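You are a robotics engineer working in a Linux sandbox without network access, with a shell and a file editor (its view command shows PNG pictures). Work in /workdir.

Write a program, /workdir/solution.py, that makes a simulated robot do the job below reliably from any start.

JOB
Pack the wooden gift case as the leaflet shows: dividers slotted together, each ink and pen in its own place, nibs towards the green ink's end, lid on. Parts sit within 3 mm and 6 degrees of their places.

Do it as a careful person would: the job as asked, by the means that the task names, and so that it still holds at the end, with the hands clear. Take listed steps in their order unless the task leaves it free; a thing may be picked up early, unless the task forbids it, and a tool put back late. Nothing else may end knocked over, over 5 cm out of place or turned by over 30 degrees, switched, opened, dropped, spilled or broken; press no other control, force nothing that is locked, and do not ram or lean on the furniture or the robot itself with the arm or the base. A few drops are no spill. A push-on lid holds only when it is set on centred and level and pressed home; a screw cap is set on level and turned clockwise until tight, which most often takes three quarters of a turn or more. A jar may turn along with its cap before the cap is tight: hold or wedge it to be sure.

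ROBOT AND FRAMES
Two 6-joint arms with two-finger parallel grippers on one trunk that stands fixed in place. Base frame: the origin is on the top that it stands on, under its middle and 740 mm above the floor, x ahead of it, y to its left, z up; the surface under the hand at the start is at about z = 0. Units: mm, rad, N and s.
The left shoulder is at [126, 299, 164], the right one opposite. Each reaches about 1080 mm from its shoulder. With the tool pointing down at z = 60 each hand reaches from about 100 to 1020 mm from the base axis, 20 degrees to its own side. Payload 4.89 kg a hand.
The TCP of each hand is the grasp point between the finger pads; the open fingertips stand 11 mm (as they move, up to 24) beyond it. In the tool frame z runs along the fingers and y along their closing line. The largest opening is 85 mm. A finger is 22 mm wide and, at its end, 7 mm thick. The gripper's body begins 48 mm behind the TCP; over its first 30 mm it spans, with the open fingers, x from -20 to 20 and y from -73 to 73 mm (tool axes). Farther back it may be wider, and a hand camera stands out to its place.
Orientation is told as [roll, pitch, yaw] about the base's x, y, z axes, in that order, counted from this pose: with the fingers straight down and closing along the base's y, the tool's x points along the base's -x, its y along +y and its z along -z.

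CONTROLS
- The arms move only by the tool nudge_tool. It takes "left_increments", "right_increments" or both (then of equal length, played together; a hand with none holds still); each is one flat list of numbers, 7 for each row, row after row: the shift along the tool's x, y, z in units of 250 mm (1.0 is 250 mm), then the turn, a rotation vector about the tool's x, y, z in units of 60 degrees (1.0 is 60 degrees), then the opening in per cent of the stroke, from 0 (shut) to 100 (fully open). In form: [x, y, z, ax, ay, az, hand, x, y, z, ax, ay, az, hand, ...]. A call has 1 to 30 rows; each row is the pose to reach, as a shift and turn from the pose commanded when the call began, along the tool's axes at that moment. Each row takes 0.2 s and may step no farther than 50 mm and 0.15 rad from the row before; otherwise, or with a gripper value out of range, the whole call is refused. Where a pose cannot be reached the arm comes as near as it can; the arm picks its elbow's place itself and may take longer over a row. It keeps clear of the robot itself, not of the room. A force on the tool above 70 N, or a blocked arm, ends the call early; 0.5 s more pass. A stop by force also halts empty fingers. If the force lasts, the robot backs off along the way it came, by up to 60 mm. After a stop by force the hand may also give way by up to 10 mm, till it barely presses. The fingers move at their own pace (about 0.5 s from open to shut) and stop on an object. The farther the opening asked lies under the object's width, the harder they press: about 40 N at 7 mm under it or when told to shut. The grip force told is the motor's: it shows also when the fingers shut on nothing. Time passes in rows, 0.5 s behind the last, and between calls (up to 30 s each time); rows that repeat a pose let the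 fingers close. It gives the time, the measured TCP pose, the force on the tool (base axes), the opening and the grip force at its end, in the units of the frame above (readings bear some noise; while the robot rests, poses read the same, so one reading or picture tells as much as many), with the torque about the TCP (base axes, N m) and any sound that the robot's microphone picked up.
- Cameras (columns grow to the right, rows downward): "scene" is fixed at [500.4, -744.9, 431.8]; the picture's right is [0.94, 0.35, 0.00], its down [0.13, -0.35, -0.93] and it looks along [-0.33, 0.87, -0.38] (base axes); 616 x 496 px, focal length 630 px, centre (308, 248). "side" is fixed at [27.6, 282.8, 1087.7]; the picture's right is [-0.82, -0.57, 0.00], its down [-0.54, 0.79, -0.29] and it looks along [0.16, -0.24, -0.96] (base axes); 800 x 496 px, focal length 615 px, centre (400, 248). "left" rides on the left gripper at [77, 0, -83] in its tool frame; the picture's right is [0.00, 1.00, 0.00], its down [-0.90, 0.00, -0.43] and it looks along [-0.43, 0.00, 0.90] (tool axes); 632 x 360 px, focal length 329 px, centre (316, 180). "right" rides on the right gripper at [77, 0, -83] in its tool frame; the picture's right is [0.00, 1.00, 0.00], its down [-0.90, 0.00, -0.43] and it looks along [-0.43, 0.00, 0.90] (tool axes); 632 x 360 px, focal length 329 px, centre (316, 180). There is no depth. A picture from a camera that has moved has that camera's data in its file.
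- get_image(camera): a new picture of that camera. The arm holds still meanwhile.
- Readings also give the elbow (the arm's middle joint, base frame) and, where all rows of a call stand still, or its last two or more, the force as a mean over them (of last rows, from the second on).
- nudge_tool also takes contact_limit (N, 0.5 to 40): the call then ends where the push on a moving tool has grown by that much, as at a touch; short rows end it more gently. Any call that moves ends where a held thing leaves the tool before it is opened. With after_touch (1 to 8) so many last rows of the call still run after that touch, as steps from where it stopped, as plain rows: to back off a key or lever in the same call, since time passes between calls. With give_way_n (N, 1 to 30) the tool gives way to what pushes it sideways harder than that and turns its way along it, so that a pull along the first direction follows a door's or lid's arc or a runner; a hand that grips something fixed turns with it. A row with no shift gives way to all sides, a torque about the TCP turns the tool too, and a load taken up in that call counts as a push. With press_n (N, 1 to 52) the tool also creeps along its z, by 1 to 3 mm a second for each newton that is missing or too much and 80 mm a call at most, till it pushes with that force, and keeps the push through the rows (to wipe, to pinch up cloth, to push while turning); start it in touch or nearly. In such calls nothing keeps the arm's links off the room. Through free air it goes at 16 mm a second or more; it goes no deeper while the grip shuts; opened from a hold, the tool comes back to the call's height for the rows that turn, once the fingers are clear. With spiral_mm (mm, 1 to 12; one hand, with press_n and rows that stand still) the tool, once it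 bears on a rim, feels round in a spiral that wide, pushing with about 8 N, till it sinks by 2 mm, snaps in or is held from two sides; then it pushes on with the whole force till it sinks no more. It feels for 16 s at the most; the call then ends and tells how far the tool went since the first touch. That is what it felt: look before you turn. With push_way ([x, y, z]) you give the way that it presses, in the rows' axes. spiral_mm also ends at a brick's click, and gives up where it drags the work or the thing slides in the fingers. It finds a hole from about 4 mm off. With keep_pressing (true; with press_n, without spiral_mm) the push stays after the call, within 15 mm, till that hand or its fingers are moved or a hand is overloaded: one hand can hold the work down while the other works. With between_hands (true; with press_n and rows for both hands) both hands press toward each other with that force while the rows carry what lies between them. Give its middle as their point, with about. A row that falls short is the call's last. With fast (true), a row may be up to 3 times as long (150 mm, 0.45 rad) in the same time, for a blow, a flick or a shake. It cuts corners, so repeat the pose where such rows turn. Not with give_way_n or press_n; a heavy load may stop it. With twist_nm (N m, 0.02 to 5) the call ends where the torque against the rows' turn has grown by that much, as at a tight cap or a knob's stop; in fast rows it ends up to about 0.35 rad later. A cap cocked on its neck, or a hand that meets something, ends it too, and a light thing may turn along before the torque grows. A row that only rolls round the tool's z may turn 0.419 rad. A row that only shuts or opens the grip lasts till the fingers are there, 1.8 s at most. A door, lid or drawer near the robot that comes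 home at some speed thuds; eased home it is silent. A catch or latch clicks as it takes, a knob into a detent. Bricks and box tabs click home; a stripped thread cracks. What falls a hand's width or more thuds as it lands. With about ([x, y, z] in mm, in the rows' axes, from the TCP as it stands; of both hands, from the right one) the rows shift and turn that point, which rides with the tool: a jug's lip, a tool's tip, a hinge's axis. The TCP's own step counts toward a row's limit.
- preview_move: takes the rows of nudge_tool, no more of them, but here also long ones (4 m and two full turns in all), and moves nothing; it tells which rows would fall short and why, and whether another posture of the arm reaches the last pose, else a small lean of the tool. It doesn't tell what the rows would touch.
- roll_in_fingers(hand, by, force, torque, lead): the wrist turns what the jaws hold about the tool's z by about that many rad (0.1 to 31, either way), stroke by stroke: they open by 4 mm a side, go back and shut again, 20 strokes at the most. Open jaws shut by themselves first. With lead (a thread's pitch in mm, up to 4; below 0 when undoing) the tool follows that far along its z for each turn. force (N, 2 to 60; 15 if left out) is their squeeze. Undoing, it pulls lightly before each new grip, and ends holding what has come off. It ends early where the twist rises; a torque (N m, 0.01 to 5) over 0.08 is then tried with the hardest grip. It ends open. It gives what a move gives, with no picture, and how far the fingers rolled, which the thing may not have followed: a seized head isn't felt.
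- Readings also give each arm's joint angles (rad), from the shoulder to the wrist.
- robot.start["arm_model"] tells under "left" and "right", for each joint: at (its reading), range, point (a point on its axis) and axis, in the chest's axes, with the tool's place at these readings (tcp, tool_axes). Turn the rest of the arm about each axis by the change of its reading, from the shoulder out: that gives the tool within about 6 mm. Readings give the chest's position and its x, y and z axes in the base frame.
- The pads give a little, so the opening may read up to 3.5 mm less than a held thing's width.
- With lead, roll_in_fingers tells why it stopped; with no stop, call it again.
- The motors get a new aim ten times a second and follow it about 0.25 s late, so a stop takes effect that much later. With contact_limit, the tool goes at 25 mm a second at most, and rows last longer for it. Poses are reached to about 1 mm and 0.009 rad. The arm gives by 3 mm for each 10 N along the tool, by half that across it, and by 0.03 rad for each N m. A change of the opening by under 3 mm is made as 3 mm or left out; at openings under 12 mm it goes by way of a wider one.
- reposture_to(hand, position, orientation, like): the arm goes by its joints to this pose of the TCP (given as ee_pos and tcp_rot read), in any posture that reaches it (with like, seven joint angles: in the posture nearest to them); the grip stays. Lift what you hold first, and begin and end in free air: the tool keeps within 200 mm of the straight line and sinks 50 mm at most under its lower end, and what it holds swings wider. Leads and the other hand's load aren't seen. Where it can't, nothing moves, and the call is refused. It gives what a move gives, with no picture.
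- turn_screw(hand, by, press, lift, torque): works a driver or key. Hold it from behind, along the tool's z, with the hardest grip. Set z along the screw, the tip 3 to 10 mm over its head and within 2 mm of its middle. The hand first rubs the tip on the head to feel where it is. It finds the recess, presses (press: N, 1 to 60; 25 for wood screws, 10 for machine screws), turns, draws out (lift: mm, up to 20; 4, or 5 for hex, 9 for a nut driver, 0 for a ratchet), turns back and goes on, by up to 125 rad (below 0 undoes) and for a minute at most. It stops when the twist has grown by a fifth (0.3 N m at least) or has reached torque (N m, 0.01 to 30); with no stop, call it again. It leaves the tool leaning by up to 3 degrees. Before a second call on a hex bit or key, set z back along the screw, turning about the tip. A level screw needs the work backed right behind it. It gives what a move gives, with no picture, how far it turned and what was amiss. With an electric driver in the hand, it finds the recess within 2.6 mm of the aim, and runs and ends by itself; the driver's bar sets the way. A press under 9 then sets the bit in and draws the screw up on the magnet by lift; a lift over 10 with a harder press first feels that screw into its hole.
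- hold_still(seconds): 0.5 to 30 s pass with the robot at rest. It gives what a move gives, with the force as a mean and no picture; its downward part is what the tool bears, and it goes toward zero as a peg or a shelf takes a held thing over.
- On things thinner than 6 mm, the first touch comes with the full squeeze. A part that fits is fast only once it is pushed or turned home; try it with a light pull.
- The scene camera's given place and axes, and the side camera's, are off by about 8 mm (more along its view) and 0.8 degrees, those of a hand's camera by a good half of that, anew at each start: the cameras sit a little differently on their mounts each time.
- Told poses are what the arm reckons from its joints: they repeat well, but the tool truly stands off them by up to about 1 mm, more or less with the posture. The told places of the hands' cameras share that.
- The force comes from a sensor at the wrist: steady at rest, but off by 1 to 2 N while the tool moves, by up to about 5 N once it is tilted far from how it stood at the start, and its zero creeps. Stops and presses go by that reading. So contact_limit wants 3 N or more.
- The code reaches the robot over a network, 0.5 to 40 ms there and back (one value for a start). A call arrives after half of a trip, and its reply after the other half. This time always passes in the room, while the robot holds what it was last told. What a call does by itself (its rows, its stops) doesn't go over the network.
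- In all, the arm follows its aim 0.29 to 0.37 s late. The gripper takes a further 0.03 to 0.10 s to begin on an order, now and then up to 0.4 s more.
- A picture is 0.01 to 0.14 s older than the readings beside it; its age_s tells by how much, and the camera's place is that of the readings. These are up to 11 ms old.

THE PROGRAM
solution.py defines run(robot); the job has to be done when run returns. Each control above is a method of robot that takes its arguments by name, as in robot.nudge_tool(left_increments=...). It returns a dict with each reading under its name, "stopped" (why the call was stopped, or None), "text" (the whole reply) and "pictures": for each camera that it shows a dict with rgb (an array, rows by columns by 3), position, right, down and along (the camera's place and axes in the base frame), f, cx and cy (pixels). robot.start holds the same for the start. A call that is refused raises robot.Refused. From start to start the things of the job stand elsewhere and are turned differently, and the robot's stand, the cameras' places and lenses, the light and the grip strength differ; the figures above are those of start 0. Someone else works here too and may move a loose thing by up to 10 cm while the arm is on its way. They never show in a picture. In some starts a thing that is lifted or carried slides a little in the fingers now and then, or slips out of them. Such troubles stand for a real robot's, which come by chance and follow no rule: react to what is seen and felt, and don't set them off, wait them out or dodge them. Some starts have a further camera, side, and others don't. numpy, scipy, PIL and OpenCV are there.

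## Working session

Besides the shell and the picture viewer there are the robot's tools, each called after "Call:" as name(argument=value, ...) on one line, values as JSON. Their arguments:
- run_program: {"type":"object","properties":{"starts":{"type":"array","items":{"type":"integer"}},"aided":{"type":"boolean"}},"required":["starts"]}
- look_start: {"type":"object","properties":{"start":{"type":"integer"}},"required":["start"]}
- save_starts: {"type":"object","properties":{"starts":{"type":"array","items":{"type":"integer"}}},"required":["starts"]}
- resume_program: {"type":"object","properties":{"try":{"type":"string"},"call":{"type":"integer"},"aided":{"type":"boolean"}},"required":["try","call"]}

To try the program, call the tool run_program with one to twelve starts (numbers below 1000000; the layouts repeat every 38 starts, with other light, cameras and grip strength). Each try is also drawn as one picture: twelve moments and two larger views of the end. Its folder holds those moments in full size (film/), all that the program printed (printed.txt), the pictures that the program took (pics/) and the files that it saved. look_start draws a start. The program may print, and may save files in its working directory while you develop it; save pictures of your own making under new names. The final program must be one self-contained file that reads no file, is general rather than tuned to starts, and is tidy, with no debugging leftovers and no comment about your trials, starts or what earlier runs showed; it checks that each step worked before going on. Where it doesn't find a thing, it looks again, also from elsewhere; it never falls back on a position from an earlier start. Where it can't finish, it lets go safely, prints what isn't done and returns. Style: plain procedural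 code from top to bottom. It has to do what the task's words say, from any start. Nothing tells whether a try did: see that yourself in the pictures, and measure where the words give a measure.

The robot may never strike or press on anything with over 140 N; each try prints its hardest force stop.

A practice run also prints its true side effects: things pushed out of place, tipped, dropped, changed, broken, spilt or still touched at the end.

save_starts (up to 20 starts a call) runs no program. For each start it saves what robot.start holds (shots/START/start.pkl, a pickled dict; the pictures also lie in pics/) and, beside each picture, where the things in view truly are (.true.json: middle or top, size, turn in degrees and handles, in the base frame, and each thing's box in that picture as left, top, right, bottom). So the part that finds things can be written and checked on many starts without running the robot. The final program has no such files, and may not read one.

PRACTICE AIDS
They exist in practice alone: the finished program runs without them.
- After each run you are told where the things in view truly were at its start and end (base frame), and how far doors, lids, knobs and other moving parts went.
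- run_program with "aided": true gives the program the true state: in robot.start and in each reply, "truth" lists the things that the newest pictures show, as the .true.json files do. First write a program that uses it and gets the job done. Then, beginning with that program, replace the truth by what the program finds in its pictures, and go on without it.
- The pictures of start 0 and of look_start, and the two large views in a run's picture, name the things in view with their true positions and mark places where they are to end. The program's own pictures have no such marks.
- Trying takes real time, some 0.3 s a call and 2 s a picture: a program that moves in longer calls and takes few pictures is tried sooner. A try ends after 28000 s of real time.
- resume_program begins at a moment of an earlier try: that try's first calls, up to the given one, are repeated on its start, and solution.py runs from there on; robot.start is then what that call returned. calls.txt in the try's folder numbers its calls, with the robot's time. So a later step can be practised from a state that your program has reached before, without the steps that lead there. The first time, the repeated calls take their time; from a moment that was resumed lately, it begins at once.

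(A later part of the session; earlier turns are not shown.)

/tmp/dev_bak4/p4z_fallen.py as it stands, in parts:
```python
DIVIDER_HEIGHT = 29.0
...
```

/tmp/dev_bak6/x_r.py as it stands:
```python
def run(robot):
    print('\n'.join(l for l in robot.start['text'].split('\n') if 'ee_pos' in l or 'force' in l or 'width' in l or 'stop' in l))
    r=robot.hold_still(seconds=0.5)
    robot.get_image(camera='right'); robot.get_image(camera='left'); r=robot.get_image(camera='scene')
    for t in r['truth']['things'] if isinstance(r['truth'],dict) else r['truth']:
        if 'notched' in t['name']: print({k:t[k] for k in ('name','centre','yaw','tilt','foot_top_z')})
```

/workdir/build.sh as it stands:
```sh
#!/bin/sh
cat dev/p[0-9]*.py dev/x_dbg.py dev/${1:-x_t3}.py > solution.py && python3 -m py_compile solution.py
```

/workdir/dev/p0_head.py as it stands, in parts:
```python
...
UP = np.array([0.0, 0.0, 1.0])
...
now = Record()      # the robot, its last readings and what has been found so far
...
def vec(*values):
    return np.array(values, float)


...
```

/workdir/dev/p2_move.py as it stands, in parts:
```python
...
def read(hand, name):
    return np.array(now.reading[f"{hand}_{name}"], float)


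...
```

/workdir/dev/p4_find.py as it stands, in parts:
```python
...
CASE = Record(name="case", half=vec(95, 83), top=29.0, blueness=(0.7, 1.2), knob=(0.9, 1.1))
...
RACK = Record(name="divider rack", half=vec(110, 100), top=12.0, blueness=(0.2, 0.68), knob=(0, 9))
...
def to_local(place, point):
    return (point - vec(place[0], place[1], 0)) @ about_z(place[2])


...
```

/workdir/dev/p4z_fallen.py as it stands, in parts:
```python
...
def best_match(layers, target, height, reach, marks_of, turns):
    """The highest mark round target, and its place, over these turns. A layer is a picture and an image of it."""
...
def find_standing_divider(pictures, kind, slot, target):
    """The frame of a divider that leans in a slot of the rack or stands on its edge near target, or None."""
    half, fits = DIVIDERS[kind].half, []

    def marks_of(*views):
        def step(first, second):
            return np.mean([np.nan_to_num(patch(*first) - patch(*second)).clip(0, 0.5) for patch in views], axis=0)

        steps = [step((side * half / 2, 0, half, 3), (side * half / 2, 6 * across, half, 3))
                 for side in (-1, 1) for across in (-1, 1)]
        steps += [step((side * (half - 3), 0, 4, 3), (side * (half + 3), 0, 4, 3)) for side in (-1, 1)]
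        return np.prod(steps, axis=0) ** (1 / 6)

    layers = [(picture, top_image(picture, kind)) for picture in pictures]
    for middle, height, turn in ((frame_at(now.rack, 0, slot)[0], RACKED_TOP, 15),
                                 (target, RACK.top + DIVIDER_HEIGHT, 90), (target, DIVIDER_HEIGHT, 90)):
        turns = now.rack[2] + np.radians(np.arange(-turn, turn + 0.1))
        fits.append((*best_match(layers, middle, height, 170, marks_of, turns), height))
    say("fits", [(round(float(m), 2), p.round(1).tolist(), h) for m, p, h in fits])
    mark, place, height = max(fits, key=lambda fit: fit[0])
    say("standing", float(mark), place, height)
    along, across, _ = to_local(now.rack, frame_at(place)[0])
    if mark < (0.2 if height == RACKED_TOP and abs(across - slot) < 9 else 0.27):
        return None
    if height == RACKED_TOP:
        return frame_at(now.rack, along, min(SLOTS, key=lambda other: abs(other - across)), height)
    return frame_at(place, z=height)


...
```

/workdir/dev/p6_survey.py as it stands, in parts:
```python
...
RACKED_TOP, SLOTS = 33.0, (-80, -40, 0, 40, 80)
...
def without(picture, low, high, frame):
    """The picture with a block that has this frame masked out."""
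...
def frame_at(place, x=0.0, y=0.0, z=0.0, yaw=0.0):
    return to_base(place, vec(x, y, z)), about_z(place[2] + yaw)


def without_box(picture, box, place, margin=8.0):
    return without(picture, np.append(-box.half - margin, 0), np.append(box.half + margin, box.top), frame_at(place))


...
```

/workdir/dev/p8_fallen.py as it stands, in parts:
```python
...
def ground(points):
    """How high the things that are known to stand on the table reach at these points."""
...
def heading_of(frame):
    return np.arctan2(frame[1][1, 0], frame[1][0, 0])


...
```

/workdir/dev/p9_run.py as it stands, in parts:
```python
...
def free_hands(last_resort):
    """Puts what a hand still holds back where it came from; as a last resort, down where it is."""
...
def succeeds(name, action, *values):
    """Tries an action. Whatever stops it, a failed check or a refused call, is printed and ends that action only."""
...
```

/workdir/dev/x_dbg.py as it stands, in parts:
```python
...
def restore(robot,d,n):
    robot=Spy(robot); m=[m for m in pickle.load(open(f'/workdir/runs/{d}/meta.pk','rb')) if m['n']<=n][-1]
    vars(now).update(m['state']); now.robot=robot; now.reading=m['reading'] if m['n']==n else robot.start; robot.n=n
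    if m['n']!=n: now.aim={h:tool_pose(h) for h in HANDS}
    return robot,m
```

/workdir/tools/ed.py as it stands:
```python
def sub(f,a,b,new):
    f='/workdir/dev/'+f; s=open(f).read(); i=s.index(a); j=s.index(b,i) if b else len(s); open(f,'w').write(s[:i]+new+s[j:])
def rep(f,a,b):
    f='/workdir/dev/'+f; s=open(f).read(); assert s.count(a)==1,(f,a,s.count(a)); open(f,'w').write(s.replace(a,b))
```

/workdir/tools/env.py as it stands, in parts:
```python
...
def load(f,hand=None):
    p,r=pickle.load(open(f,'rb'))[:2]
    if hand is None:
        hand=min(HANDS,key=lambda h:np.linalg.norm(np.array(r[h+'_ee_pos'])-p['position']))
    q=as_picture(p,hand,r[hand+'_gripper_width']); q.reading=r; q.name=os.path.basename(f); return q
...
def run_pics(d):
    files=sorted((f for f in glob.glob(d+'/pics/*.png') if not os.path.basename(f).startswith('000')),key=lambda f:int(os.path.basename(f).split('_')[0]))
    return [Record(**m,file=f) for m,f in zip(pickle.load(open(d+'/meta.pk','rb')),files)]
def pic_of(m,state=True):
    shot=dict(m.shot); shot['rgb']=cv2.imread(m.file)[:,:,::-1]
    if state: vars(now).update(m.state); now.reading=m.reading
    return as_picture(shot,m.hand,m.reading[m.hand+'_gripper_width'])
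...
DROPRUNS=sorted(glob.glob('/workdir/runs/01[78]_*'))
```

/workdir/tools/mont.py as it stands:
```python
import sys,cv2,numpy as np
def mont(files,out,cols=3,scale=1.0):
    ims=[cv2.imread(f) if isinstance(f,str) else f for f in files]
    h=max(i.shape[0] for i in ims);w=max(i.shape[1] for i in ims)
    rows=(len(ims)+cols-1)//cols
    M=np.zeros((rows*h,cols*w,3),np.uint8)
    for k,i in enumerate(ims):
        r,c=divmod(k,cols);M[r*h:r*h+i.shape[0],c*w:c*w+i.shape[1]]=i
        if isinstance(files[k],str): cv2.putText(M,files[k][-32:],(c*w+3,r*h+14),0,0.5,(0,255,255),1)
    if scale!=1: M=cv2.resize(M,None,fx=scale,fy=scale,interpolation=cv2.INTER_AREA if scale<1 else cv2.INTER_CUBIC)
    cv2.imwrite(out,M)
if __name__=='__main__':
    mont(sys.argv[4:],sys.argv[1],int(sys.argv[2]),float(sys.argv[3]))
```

```bash
cd /workdir && cat > /tmp/st.py <<'E'
import sys; sys.path.insert(0,'/workdir/tools')
exec(open('/workdir/tools/env.py').read())
import time
from multiprocessing import Pool
OUT=[]
def say(*a): OUT.append(a)
def job(a):
    d,kind,idx,t=a
    M=run_pics(d); ms=[M[i] for i in idx]
    pictures=[pic_of(m) for m in ms]
    racked=getattr(now,'racked',None)
    if racked is None: racked=set()
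    lost=getattr(now,'lost_at',None)
    tr=[k for k in ms[-1].truth if kind in k['name']]
    if lost is None:
        k=max(tr,key=lambda k:k['tilt']); lost=np.array(k['centre'])+[10,-15,0]
    target=lost*[1,1,0]+RACK.top*UP
    k=min(tr,key=lambda k:np.hypot(*(np.array(k['centre'])-target)[:2])-k['tilt'])
    for kk in ms[-1].truth:
        if 'divider' in kk['name'] and kk is not k and kk['tilt']<3:
            l=to_local(now.rack,np.array(kk['centre']))
            if abs(l[0])<20 and abs(l[1])<90: racked=racked|{min(SLOTS,key=lambda s:abs(s-l[1]))}
    for other in racked:
        pictures=[without(p,vec(-92,-3,RACK.top),vec(92,3,RACKED_TOP+1),frame_at(now.rack,0,other)) for p in pictures]
    outside=[without_box(p,CASE,now.case,2) for p in pictures]
    OUT.clear(); t0=time.time()
    up=find_standing_divider(outside,kind,0,target)
    fits=[o for o in OUT if o[0]=='fits'][0][1]
    return f"{d[14:]} {t} truth {k['centre']} {k['yaw']} tilt {k['tilt']} | {[(f[0],f[1][:2]) for f in fits]} -> {None if up is None else (up[0].round(1).tolist(),round(np.degrees(heading_of(up)),1))} {time.time()-t0:.1f}s"
jobs=[]
M=run_pics('/workdir/runs/055_start85')
i=[j for j,m in enumerate(M) if m.n>222]
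for g in range(0,len(i)-3,4): jobs.append(('/workdir/runs/055_start85','notched',i[g:g+3],g))
for d in DROPRUNS:
    M=run_pics(d)
    for t in dict.fromkeys(m.tag for m in M if m.tag.startswith('dropped')):
        kind=t.split()[1]
        if kind in('long','notched'): jobs.append((d,kind,[j for j,m in enumerate(M) if m.tag==t][:3],t))
print(len(jobs))
with Pool(6) as P:
    for r in P.imap(job,jobs[:70]): print(r)
E
nproc; timeout 550 python3 /tmp/st.py 2>&1 | cut -c1-230
```

```text
2
7
055_start85 0 truth [363.0, 255.0, 27.0] -115.0 tilt 0 | [(0.18, [363.9, 326.3]), (0.32, [362.3, 252.5]), (0.29, [362.3, 252.5])] -> ([362.3, 252.5, 41.0], np.float64(65.0)) 14.7s
055_start85 4 truth [363.0, 255.0, 27.0] -115.0 tilt 0 | [(0.22, [417.9, 280.5]), (0.45, [363.0, 253.9]), (0.38, [362.6, 253.8])] -> ([363.0, 253.9, 41.0], np.float64(65.0)) 14.7s
055_start85 8 truth [363.0, 255.0, 27.0] -115.0 tilt 0 | [(0.22, [418.5, 274.1]), (0.34, [362.3, 252.5]), (0.3, [362.6, 253.8])] -> ([362.3, 252.5, 41.0], np.float64(65.0)) 14.9s
055_start85 12 truth [363.0, 255.0, 27.0] -115.0 tilt 0 | [(0.21, [418.9, 278.9]), (0.45, [363.0, 253.9]), (0.37, [361.9, 254.6])] -> ([363.0, 253.9, 41.0], np.float64(65.0)) 14.9s
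055_start85 16 truth [363.0, 255.0, 27.0] -115.0 tilt 0 | [(0.23, [417.3, 273.2]), (0.29, [363.0, 253.9]), (0.27, [363.6, 255.3])] -> ([363.0, 253.9, 41.0], np.float64(65.0)) 14.8s
055_start85 20 truth [363.0, 255.0, 27.0] -115.0 tilt 0 | [(0.21, [413.4, 282.6]), (0.47, [363.0, 253.9]), (0.38, [363.0, 253.9])] -> ([363.0, 253.9, 41.0], np.float64(65.0)) 14.7s
055_start85 24 truth [363.0, 255.0, 27.0] -115.0 tilt 0 | [(0.21, [415.7, 269.7]), (0.32, [362.3, 252.5]), (0.3, [363.0, 253.9])] -> ([362.3, 252.5, 41.0], np.float64(65.0)) 4.9s
```

```bash
cd /workdir && python3 - <<'E'
import sys; sys.path.insert(0,'tools')
from ed import rep
rep('p4z_fallen.py','''        fits.append((*best_match(layers, middle, height, 170, marks_of, turns), height))
''','''        mark, place = best_match(layers, middle, height, 170, marks_of, turns)
        if height == RACKED_TOP or abs(ground(frame_at(place)[0][None])[0] + DIVIDER_HEIGHT - height) < 7:
            fits.append((mark, place, height))
''')
E
python3 - <<'E'
import sys; sys.path.insert(0,'/workdir/tools')
exec(open('/workdir/tools/env.py').read())
import collections
for d in sorted(glob.glob('/workdir/runs/*/meta.pk')):
    d=os.path.dirname(d)
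    try: M=pickle.load(open(d+'/meta.pk','rb'))
    except Exception as e: continue
    c=collections.Counter(m['tag'] for m in M if 'drop' in m['tag'])
    if c: print(d[14:],len(c),list(c.items())[:3])
E
grep -h "standing" runs/02[68]_*/log.txt runs/03[789]_*/log.txt runs/05[035]*/log.txt | grep "\] standing" | cut -c1-100 | head -40
```

```text
011_start5 1 [('dropped', 2)]
015_start10 1 [('dropped', 1)]
015_start9 1 [('dropped', 1)]
017_start3 11 [('dropped set_pen (np.float64(22.0), 12.5)', 3), ('dropped set_pen (np.float64(-22.0), -12.5)', 3), ("dropped set_divider ('long', -80)", 3)]
018_start11 11 [('dropped set_pen (np.float64(22.0), 12.5)', 3), ('dropped set_pen (np.float64(-22.0), -12.5)', 3), ("dropped set_divider ('long', -80)", 3)]
018_start15 10 [('dropped set_pen (np.float64(22.0), 12.5)', 3), ('dropped set_pen (np.float64(-22.0), -12.5)', 3), ("dropped set_divider ('long', -80)", 3)]
018_start16 12 [('dropped set_pen (np.float64(22.0), 12.5)', 3), ('dropped set_pen (np.float64(-22.0), -12.5)', 3), ("dropped set_divider ('long', -80)", 3)]
018_start17 8 [('dropped set_pen (np.float64(22.0), 12.5)', 3), ('dropped set_pen (np.float64(-22.0), -12.5)', 3), ("dropped set_divider ('long', -80)", 3)]
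018_start6 10 [('dropped set_pen (np.float64(22.0), 12.5)', 3), ('dropped set_pen (np.float64(-22.0), -12.5)', 3), ("dropped set_divider ('long', -80)", 3)]
[250 362s] standing 0.31 [318.26 301.24   1.55] 33.0
[237 352s] standing 0.27 [330.9  197.57   1.57] 41.0
[250 368s] standing 0.43 [332.26 197.44   1.57] 41.0
[299 451s] standing 0.21 [280.02 182.94   1.55] 41.0
[401 617s] standing 0.3 [236.49 202.83   1.57] 41.0
[114 136s] standing 0.38 [405.02 293.24   1.57] 33.0
[134 170s] standing 0.22 [418.79 284.49   1.59] 33.0
[147 186s] standing 0.25 [417.77 291.69   1.57] 41.0
[192 254s] standing 0.21 [436.93 297.46   1.52] 33.0
[114 130s] standing 0.2 [346.86 354.94   1.55] 41.0
[127 146s] standing 0.14 [415.27 375.35   1.59] 33.0
[139 160s] standing 0.19 [348.01 363.44   1.61] 41.0
[152 176s] standing 0.17 [366.27 353.58   1.62] 33.0
[166 198s] standing 0.17 [365.37 365.04   1.53] 33.0
[116 138s] standing 0.19 [400.78 308.16   1.59] 33.0
[203 280s] standing 0.47 [358.22 299.11   1.57] 33.0
[343 520s] standing 0.29 [276.52 299.82   1.55] 33.0
[373 568s] standing 0.38 [285.51 299.67   1.57] 33.0
[263 399s] standing 0.2 [414.67 447.75   1.73] 41.0
[276 415s] standing 0.13 [211.04 419.55   1.36] 33.0
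[312 470s] standing 0.21 [301.23 405.39   1.59] 41.0
[139 168s] standing 0.17 [361.09 359.6    1.61] 33.0
[193 263s] standing 0.34 [318.58 350.77   1.57] 33.0
[183 268s] standing 0.0 [470.39 166.95   1.31] 33.0
[268 420s] standing 0.32 [318.75 352.26   1.57] 33.0
[304 476s] standing 0.28 [278.87 351.02   1.57] 33.0
[352 541s] standing 0.22 [228.23 361.63   1.55] 41.0
[378 599s] standing 0.16 [277.53 322.32   1.57] 41.0
[237 329s] standing 0.29 [195.44 349.91   1.57] 33.0
[168 214s] standing 0.2 [417.68 288.1    1.52] 41.0
[181 235s] standing 0.24 [402.5  293.49   1.54] 41.0
[200 260s] standing 0.2 [417.24 303.12   1.53] 33.0
[213 282s] standing 0.21 [365.42 307.17   1.59] 41.0
[227 309s] standing 0.21 [412.73 302.75   1.54] 33.0
[249 339s] standing 0.21 [340.58 247.17   1.46] 33.0
[273 378s] standing 0.25 [513.02 294.89   1.59] 41.0
[304 415s] standing 0.23 [348.33 303.58   1.57] 41.0
[323 442s] standing 0.23 [351.58 294.36   1.59] 41.0
[347 482s] standing 0.26 [348.58 294.31   1.59] 41.0
[369 514s] standing 0.23 [351.5  294.6    1.57] 41.0
```

```bash
cd /workdir && python3 - <<'E'
s=open('/tmp/st.py').read()
s=s.replace("kind=t.split()[1]","kind='long' if 'long' in t else 'notched' if 'notched' in t else ''").replace("range(0,len(i)-3,4)","range(0,len(i)-3,12)").replace("Pool(6)","Pool(2)")
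s=s.replace("    if racked is None: racked=set()\n","    if racked is None: racked=set()\n    now.racked=racked\n    if not isinstance(getattr(now,'inks',None),dict): now.inks={}\n    now.inks={a:(b if isinstance(b,np.ndarray) else b.middle) for a,b in now.inks.items()}\n")
s=s.replace("{d[14:]} {t} truth","{d[14:]} {kind} truth").replace("{[(f[0],f[1][:2]) for f in fits]}","{[(f[0],f[2]) for f in fits]}").replace("round(np.degrees(heading_of(up)),1)","round(float(np.degrees(heading_of(up))),1)")
open('/tmp/st.py','w').write(s)
E
timeout 570 python3 /tmp/st.py 2>&1 | cut -c1-200
```

```text
26
055_start85 notched truth [363.0, 255.0, 27.0] -115.0 tilt 0 | [(0.18, 33.0), (0.32, 41.0)] -> ([362.3, 252.5, 41.0], 65.0) 5.0s
055_start85 notched truth [363.0, 255.0, 27.0] -115.0 tilt 0 | [(0.21, 33.0), (0.45, 41.0)] -> ([363.0, 253.9, 41.0], 65.0) 5.1s
055_start85 notched truth [363.0, 255.0, 27.0] -115.0 tilt 0 | [(0.21, 33.0), (0.32, 41.0)] -> ([362.3, 252.5, 41.0], 65.0) 5.1s
017_start3 long truth [442.0, 324.0, 26.0] -95.0 tilt 91 | [(0.16, 33.0)] -> None 4.9s
017_start3 long truth [345.0, 346.0, 14.0] -92.0 tilt 90 | [(0.22, 33.0), (0.22, 41.0)] -> None 4.7s
017_start3 notched truth [288.0, 355.0, 25.0] -90.0 tilt 145 | [(0.18, 33.0), (0.2, 41.0)] -> None 4.9s
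017_start3 notched truth [288.0, 355.0, 27.0] -90.0 tilt 179 | [(0.17, 33.0), (0.17, 41.0)] -> None 4.8s
018_start11 long truth [405.0, 207.0, 23.0] -90.0 tilt 3 | [(0.39, 33.0), (0.31, 41.0)] -> ([405.4, 206.2, 33.0], 90.1) 4.9s
018_start11 long truth [365.0, 200.0, 19.0] -90.0 tilt 0 | [(0.48, 33.0), (0.29, 41.0)] -> ([365.4, 200.1, 33.0], 90.1) 5.1s
018_start11 notched truth [313.0, 198.0, 14.0] -85.0 tilt 90 | [(0.23, 33.0), (0.18, 41.0)] -> None 5.1s
018_start11 notched truth [267.0, 200.0, 14.0] -91.0 tilt 90 | [(0.2, 33.0), (0.24, 41.0)] -> None 4.9s
018_start11 notched truth [266.0, 200.0, 14.0] -89.0 tilt 90 | [(0.23, 33.0), (0.21, 29.0)] -> None 4.8s
018_start15 long truth [405.0, 300.0, 19.0] -90.0 tilt 0 | [(0.45, 33.0), (0.21, 41.0)] -> ([404.3, 301.4, 33.0], 90.1) 4.7s
018_start15 long truth [365.0, 300.0, 19.0] -90.0 tilt 0 | [(0.44, 33.0), (0.19, 41.0)] -> ([364.3, 301.3, 33.0], 90.1) 4.9s
018_start15 notched truth [325.0, 299.0, 19.0] -90.0 tilt 0 | [(0.37, 33.0), (0.17, 41.0)] -> ([324.3, 299.7, 33.0], 90.1) 5.0s
018_start15 notched truth [262.0, 305.0, 14.0] -90.0 tilt 90 | [(0.18, 33.0), (0.18, 41.0)] -> None 5.0s
018_start16 long truth [405.0, 299.0, 19.0] -90.0 tilt 0 | [(0.45, 33.0), (0.21, 41.0)] -> ([405.0, 299.3, 33.0], 90.1) 4.8s
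018_start16 long truth [376.0, 300.0, 14.0] -90.0 tilt 90 | [(0.13, 33.0), (0.17, 41.0)] -> None 5.1s
018_start16 notched truth [326.0, 300.0, 19.0] -90.0 tilt 0 | [(0.37, 33.0), (0.16, 41.0)] -> ([325.0, 299.1, 33.0], 90.1) 5.1s
018_start16 notched truth [285.0, 301.0, 19.0] -90.0 tilt 0 | [(0.17, 33.0), (0.17, 41.0)] -> None 5.2s
018_start16 notched truth [238.0, 313.0, 14.0] -96.0 tilt 90 | [(0.15, 33.0), (0.14, 41.0), (0.14, 29.0)] -> None 5.4s
018_start17 long truth [351.0, 279.0, 35.0] -26.0 tilt 90 | [(0.44, 33.0), (0.19, 41.0)] -> ([365.3, 299.7, 33.0], 90.0) 5.2s
018_start17 notched truth [245.0, 301.0, 19.0] -90.0 tilt 0 | [(0.14, 33.0), (0.13, 41.0)] -> None 5.2s
018_start6 long truth [416.0, 402.0, 14.0] -72.0 tilt 90 | [(0.14, 33.0), (0.21, 41.0), (0.15, 29.0)] -> None 5.0s
018_start6 long truth [416.0, 402.0, 14.0] -72.0 tilt 90 | [(0.16, 33.0), (0.19, 41.0), (0.14, 29.0)] -> None 5.1s
018_start6 notched truth [311.0, 401.0, 14.0] -89.0 tilt 90 | [(0.18, 33.0), (0.19, 29.0)] -> None 5.2s
```

```bash
cd /workdir && ./build.sh x_bias && echo ok
```

```text
ok
```

Call:
run_program(starts=[85], aided=true)

```text
start 85: the program ran to its end; ended at 380 s after 279 calls; force stops 0; side effects: none; picture: runs/056_start85/film.png
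truly, at the start (base frame, mm): wooden gift case middle [422.0, 52.0, 18.0], turned -173.0 degrees; long divider middle [365.0, 300.0, 19.0], turned -90.0 degrees; long divider middle [405.0, 300.0, 19.0], turned -90.0 degrees; notched divider middle [245.0, 300.0, 19.0], turned -90.0 degrees; notched divider middle [285.0, 300.0, 19.0], turned -90.0 degrees; notched divider middle [325.0, 300.0, 19.0], turned -90.0 degrees; small red ink bottle middle [279.0, -258.0, 26.0], turned -90.0 degrees; small orange ink bottle middle [416.0, -185.0, 26.0], turned 61.0 degrees; small yellow ink bottle middle [159.0, 52.0, 26.0], turned -165.0 degrees; small green ink bottle middle [227.0, 59.0, 26.0], turned 44.0 degrees; small teal ink bottle middle [394.0, -104.0, 26.0], turned 172.0 degrees; small blue ink bottle middle [194.0, -326.0, 26.0], turned 103.0 degrees; small purple ink bottle middle [172.0, -157.0, 26.0], turned -59.0 degrees; small pink ink bottle middle [469.0, -82.0, 26.0], turned 92.0 degrees; blue gift pen middle [468.0, 340.0, 23.0], turned -90.0 degrees; red gift pen middle [511.0, 357.0, 23.0], turned -136.0 degrees
truly, at the end (base frame, mm): wooden gift case middle [417.0, 53.0, 18.0], turned -173.0 degrees; long divider middle [420.0, 22.0, 20.0], turned -173.0 degrees; long divider middle [413.0, 85.0, 20.0], turned -173.0 degrees; notched divider middle [373.0, 48.0, 20.0], turned 97.0 degrees; notched divider middle [460.0, 58.0, 20.0], turned -84.0 degrees; notched divider middle [417.0, 53.0, 20.0], turned 97.0 degrees; small red ink bottle middle [279.0, -258.0, 26.0], turned -90.0 degrees; small orange ink bottle middle [416.0, -185.0, 26.0], turned 61.0 degrees; small yellow ink bottle middle [159.0, 52.0, 26.0], turned -165.0 degrees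; small green ink bottle middle [227.0, 59.0, 26.0], turned 44.0 degrees; small teal ink bottle middle [394.0, -104.0, 26.0], turned 172.0 degrees; small blue ink bottle middle [194.0, -326.0, 26.0], turned 103.0 degrees; small purple ink bottle middle [172.0, -157.0, 26.0], turned -59.0 degrees; small pink ink bottle middle [469.0, -82.0, 26.0], turned 92.0 degrees; blue gift pen middle [468.0, 340.0, 23.0], turned -90.0 degrees; red gift pen middle [511.0, 357.0, 23.0], turned -136.0 degrees
BIAS finding the things (2.4, 1.1) BIAS long divider 1 (-2.6, -1.1) short 28.35 (0, 0) hangs 0.9 0.18 short 27.59 (0, -0.8) hangs 0.91 0.19 friction 0.3 short -1.11 (0, 0.8) BIAS long divider 2 (2.8, 0) short 7.75 (0, 0) hangs 0.96 0.17 friction 2.0 short 0.04 (-2, 0) BIAS notched divider 1 (-2.8, 0) friction 0.4 short -0.5 (0, 0) BIAS notched divider 2 (0, 1.2) friction 2.6 short -1.87 (0, 0) BIAS notched divider 3 (2.4, 1.1) short 24.16 (0, 0) hangs 0.74 0.05 friction 5.4 short -1.13 (-2, 0)
```

```bash
cd /workdir && cat dev/x_h.py dev/x_r.py; sed -n 218,228p runs/055_start85/calls.txt | cut -c1-150; python3 - <<'E'
import pickle
print([(m['n'],m['tag']) for m in pickle.load(open('/workdir/runs/055_start85/meta.pk','rb')) if 205<m['n']<240])
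E
```

```text
def run(robot):
    robot,m=restore(robot,'050_start85',141); hand='left'; now.reading=robot.start; now.aim={h:tool_pose(h) for h in HANDS}; robot.n=145
    stuck=now.aim[hand]; half=89.5; held=grip(72-half,-9,-19,0)
    print(lifts_case(hand,held,vec(-half-5,-4,-29),vec(half+5,4,2)))
    print(''.join(l for l in open('log.txt') if 'hangs' in l))
_travel=travel; FR=[0.62,0.8,0.93,1.0,0.3,0.72]; rng=np.random.default_rng(3)
def travel(hand,P,R):
    if now.load[hand] is not None and FR and np.hypot(*(P-now.case)[:2])<10 and np.hypot(*(now.aim[hand][0]-P)[:2])>50:
        f=FR.pop(0); poses=route(hand,(P,R),idle_balls(hand)); L=np.array([np.linalg.norm(q[0]-P) for q in poses])
        poses=[q for a,b in zip([now.aim[hand]]+poses,poses) for q in line(a,b,10)]
        k=int(np.argmin([abs(np.hypot(*(q[0]-P)[:2])-(1-f)*300) for q in poses]))
        glide(hand,poses[:k+1][::-1][::2][::-1] if 0 else poses[:k+1]); 
        if f==1.0: go(hand,P+vec(5,3,0),about_z(0.1)@R)
        now.load[hand]=None; set_jaws(hand,40); now.lost_at=now.aim[hand][0]; say('dropped at',now.lost_at,now.case)
        raise Slipped('DROPPED on purpose')
    _travel(hand,P,R)
def run(robot):
    robot,m=restore(robot,'029_start40',530)
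    now.load=dict.fromkeys(HANDS)
    ok=carry_out('lid',set_lid); say('END',ok)
    for hand in HANDS: park(hand)
218 283.6 s nudge_tool
219 286.3 s nudge_tool
220 286.3 s preview_move
221 288.3 s nudge_tool
222 289.4 s hold_still
223 290.7 s nudge_tool
224 290.8 s preview_move
225 292.4 s nudge_tool
226 292.4 s get_image
227 292.5 s preview_move
228 295.9 s nudge_tool
[(213, 'set_divider'), (226, 'set_divider'), (229, 'set_divider'), (233, 'set_divider'), (236, 'set_divider'), (239, 'set_divider')]
```

```bash
cd /workdir && cat > dev/x_h.py <<'E'
def run(robot):
    robot,m=restore(robot,'055_start85',226)
    say(now.lost_at,now.racked)
    for attempt in range(3):
        if free_hands(False) and succeeds('n1',set_divider,'notched',0,0,0,np.pi/2,True): break
    print(open('log.txt').read())
E
./build.sh x_h && echo ok
```

```text
ok
```

Call:
resume_program(try="055_start85", call=226, aided=true)

```text
start 85: the program ran to its end; ended at 357 s after 33 calls; force stops 0; side effects: none; picture: runs/057_start85/film.png
truly, at the start (base frame, mm): wooden gift case middle [422.0, 52.0, 18.0], turned -173.0 degrees; long divider middle [365.0, 300.0, 19.0], turned -90.0 degrees; long divider middle [405.0, 300.0, 19.0], turned -90.0 degrees; notched divider middle [245.0, 300.0, 19.0], turned -90.0 degrees; notched divider middle [285.0, 300.0, 19.0], turned -90.0 degrees; notched divider middle [325.0, 300.0, 19.0], turned -90.0 degrees; small red ink bottle middle [279.0, -258.0, 26.0], turned -90.0 degrees; small orange ink bottle middle [416.0, -185.0, 26.0], turned 61.0 degrees; small yellow ink bottle middle [159.0, 52.0, 26.0], turned -165.0 degrees; small green ink bottle middle [227.0, 59.0, 26.0], turned 44.0 degrees; small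 teal ink bottle middle [394.0, -104.0, 26.0], turned 172.0 degrees; small blue ink bottle middle [194.0, -326.0, 26.0], turned 103.0 degrees; small purple ink bottle middle [172.0, -157.0, 26.0], turned -59.0 degrees; small pink ink bottle middle [469.0, -82.0, 26.0], turned 92.0 degrees; blue gift pen middle [468.0, 340.0, 23.0], turned -90.0 degrees; red gift pen middle [511.0, 357.0, 23.0], turned -136.0 degrees
truly, at the end (base frame, mm): wooden gift case middle [418.0, 46.0, 18.0], turned -174.0 degrees; long divider middle [421.0, 14.0, 20.0], turned -173.0 degrees; long divider middle [414.0, 78.0, 20.0], turned -174.0 degrees; notched divider middle [245.0, 300.0, 19.0], turned -90.0 degrees; notched divider middle [285.0, 300.0, 19.0], turned -90.0 degrees; notched divider middle [418.0, 46.0, 20.0], turned 96.0 degrees; small red ink bottle middle [279.0, -258.0, 26.0], turned -90.0 degrees; small orange ink bottle middle [416.0, -185.0, 26.0], turned 61.0 degrees; small yellow ink bottle middle [159.0, 52.0, 26.0], turned -165.0 degrees; small green ink bottle middle [227.0, 59.0, 26.0], turned 44.0 degrees; small teal ink bottle middle [394.0, -104.0, 26.0], turned 172.0 degrees; small blue ink bottle middle [194.0, -326.0, 26.0], turned 103.0 degrees; small purple ink bottle middle [172.0, -157.0, 26.0], turned -59.0 degrees; small pink ink bottle middle [469.0, -82.0, 26.0], turned 92.0 degrees; blue gift pen middle [468.0, 340.0, 23.0], turned -90.0 degrees; red gift pen middle [511.0, 357.0, 23.0], turned -136.0 degrees
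[226 292s] [365.5 234.5 116. ] {40, 80}
PREVIEW 227 every row is in reach
[236 304s] truth [([-44.0, -38.0, 27.0], -25, 0)]
[236 304s] fits [(0.18, [363.9, 324.8, 1.6], 33.0), (0.32, [361.6, 254.5, 1.1], 41.0)]
[236 304s] standing 0.32 [361.61 254.53   1.13] 41.0
[236 304s] lying 0.48
[236 304s] notched left 1.2 0.36 0.0
[245 333s] case [-0.63 -0.97] -0.13 0.91 0.73
[249 340s] touch 0.0
[252 342s] case [ 0.02 -0.12] 0.71 0.88 0.65
[255 348s] wall -2.46
[256 352s] friction -0.2
[257 353s] short -0.5 (0, 0)
```

```bash
cd /workdir && python3 tools/final.py && python3 -m py_compile solution.py && cp solution.py /tmp/solution_058.py && grep -n -i "truth\|open(\|pickle\|start [0-9]\|trial\|debug" solution.py; python3 -m pyflakes solution.py 2>/dev/null | head
```

```text
unused [] dups []
attrs never read []
1943 lines; 0 over 120; say 0
```

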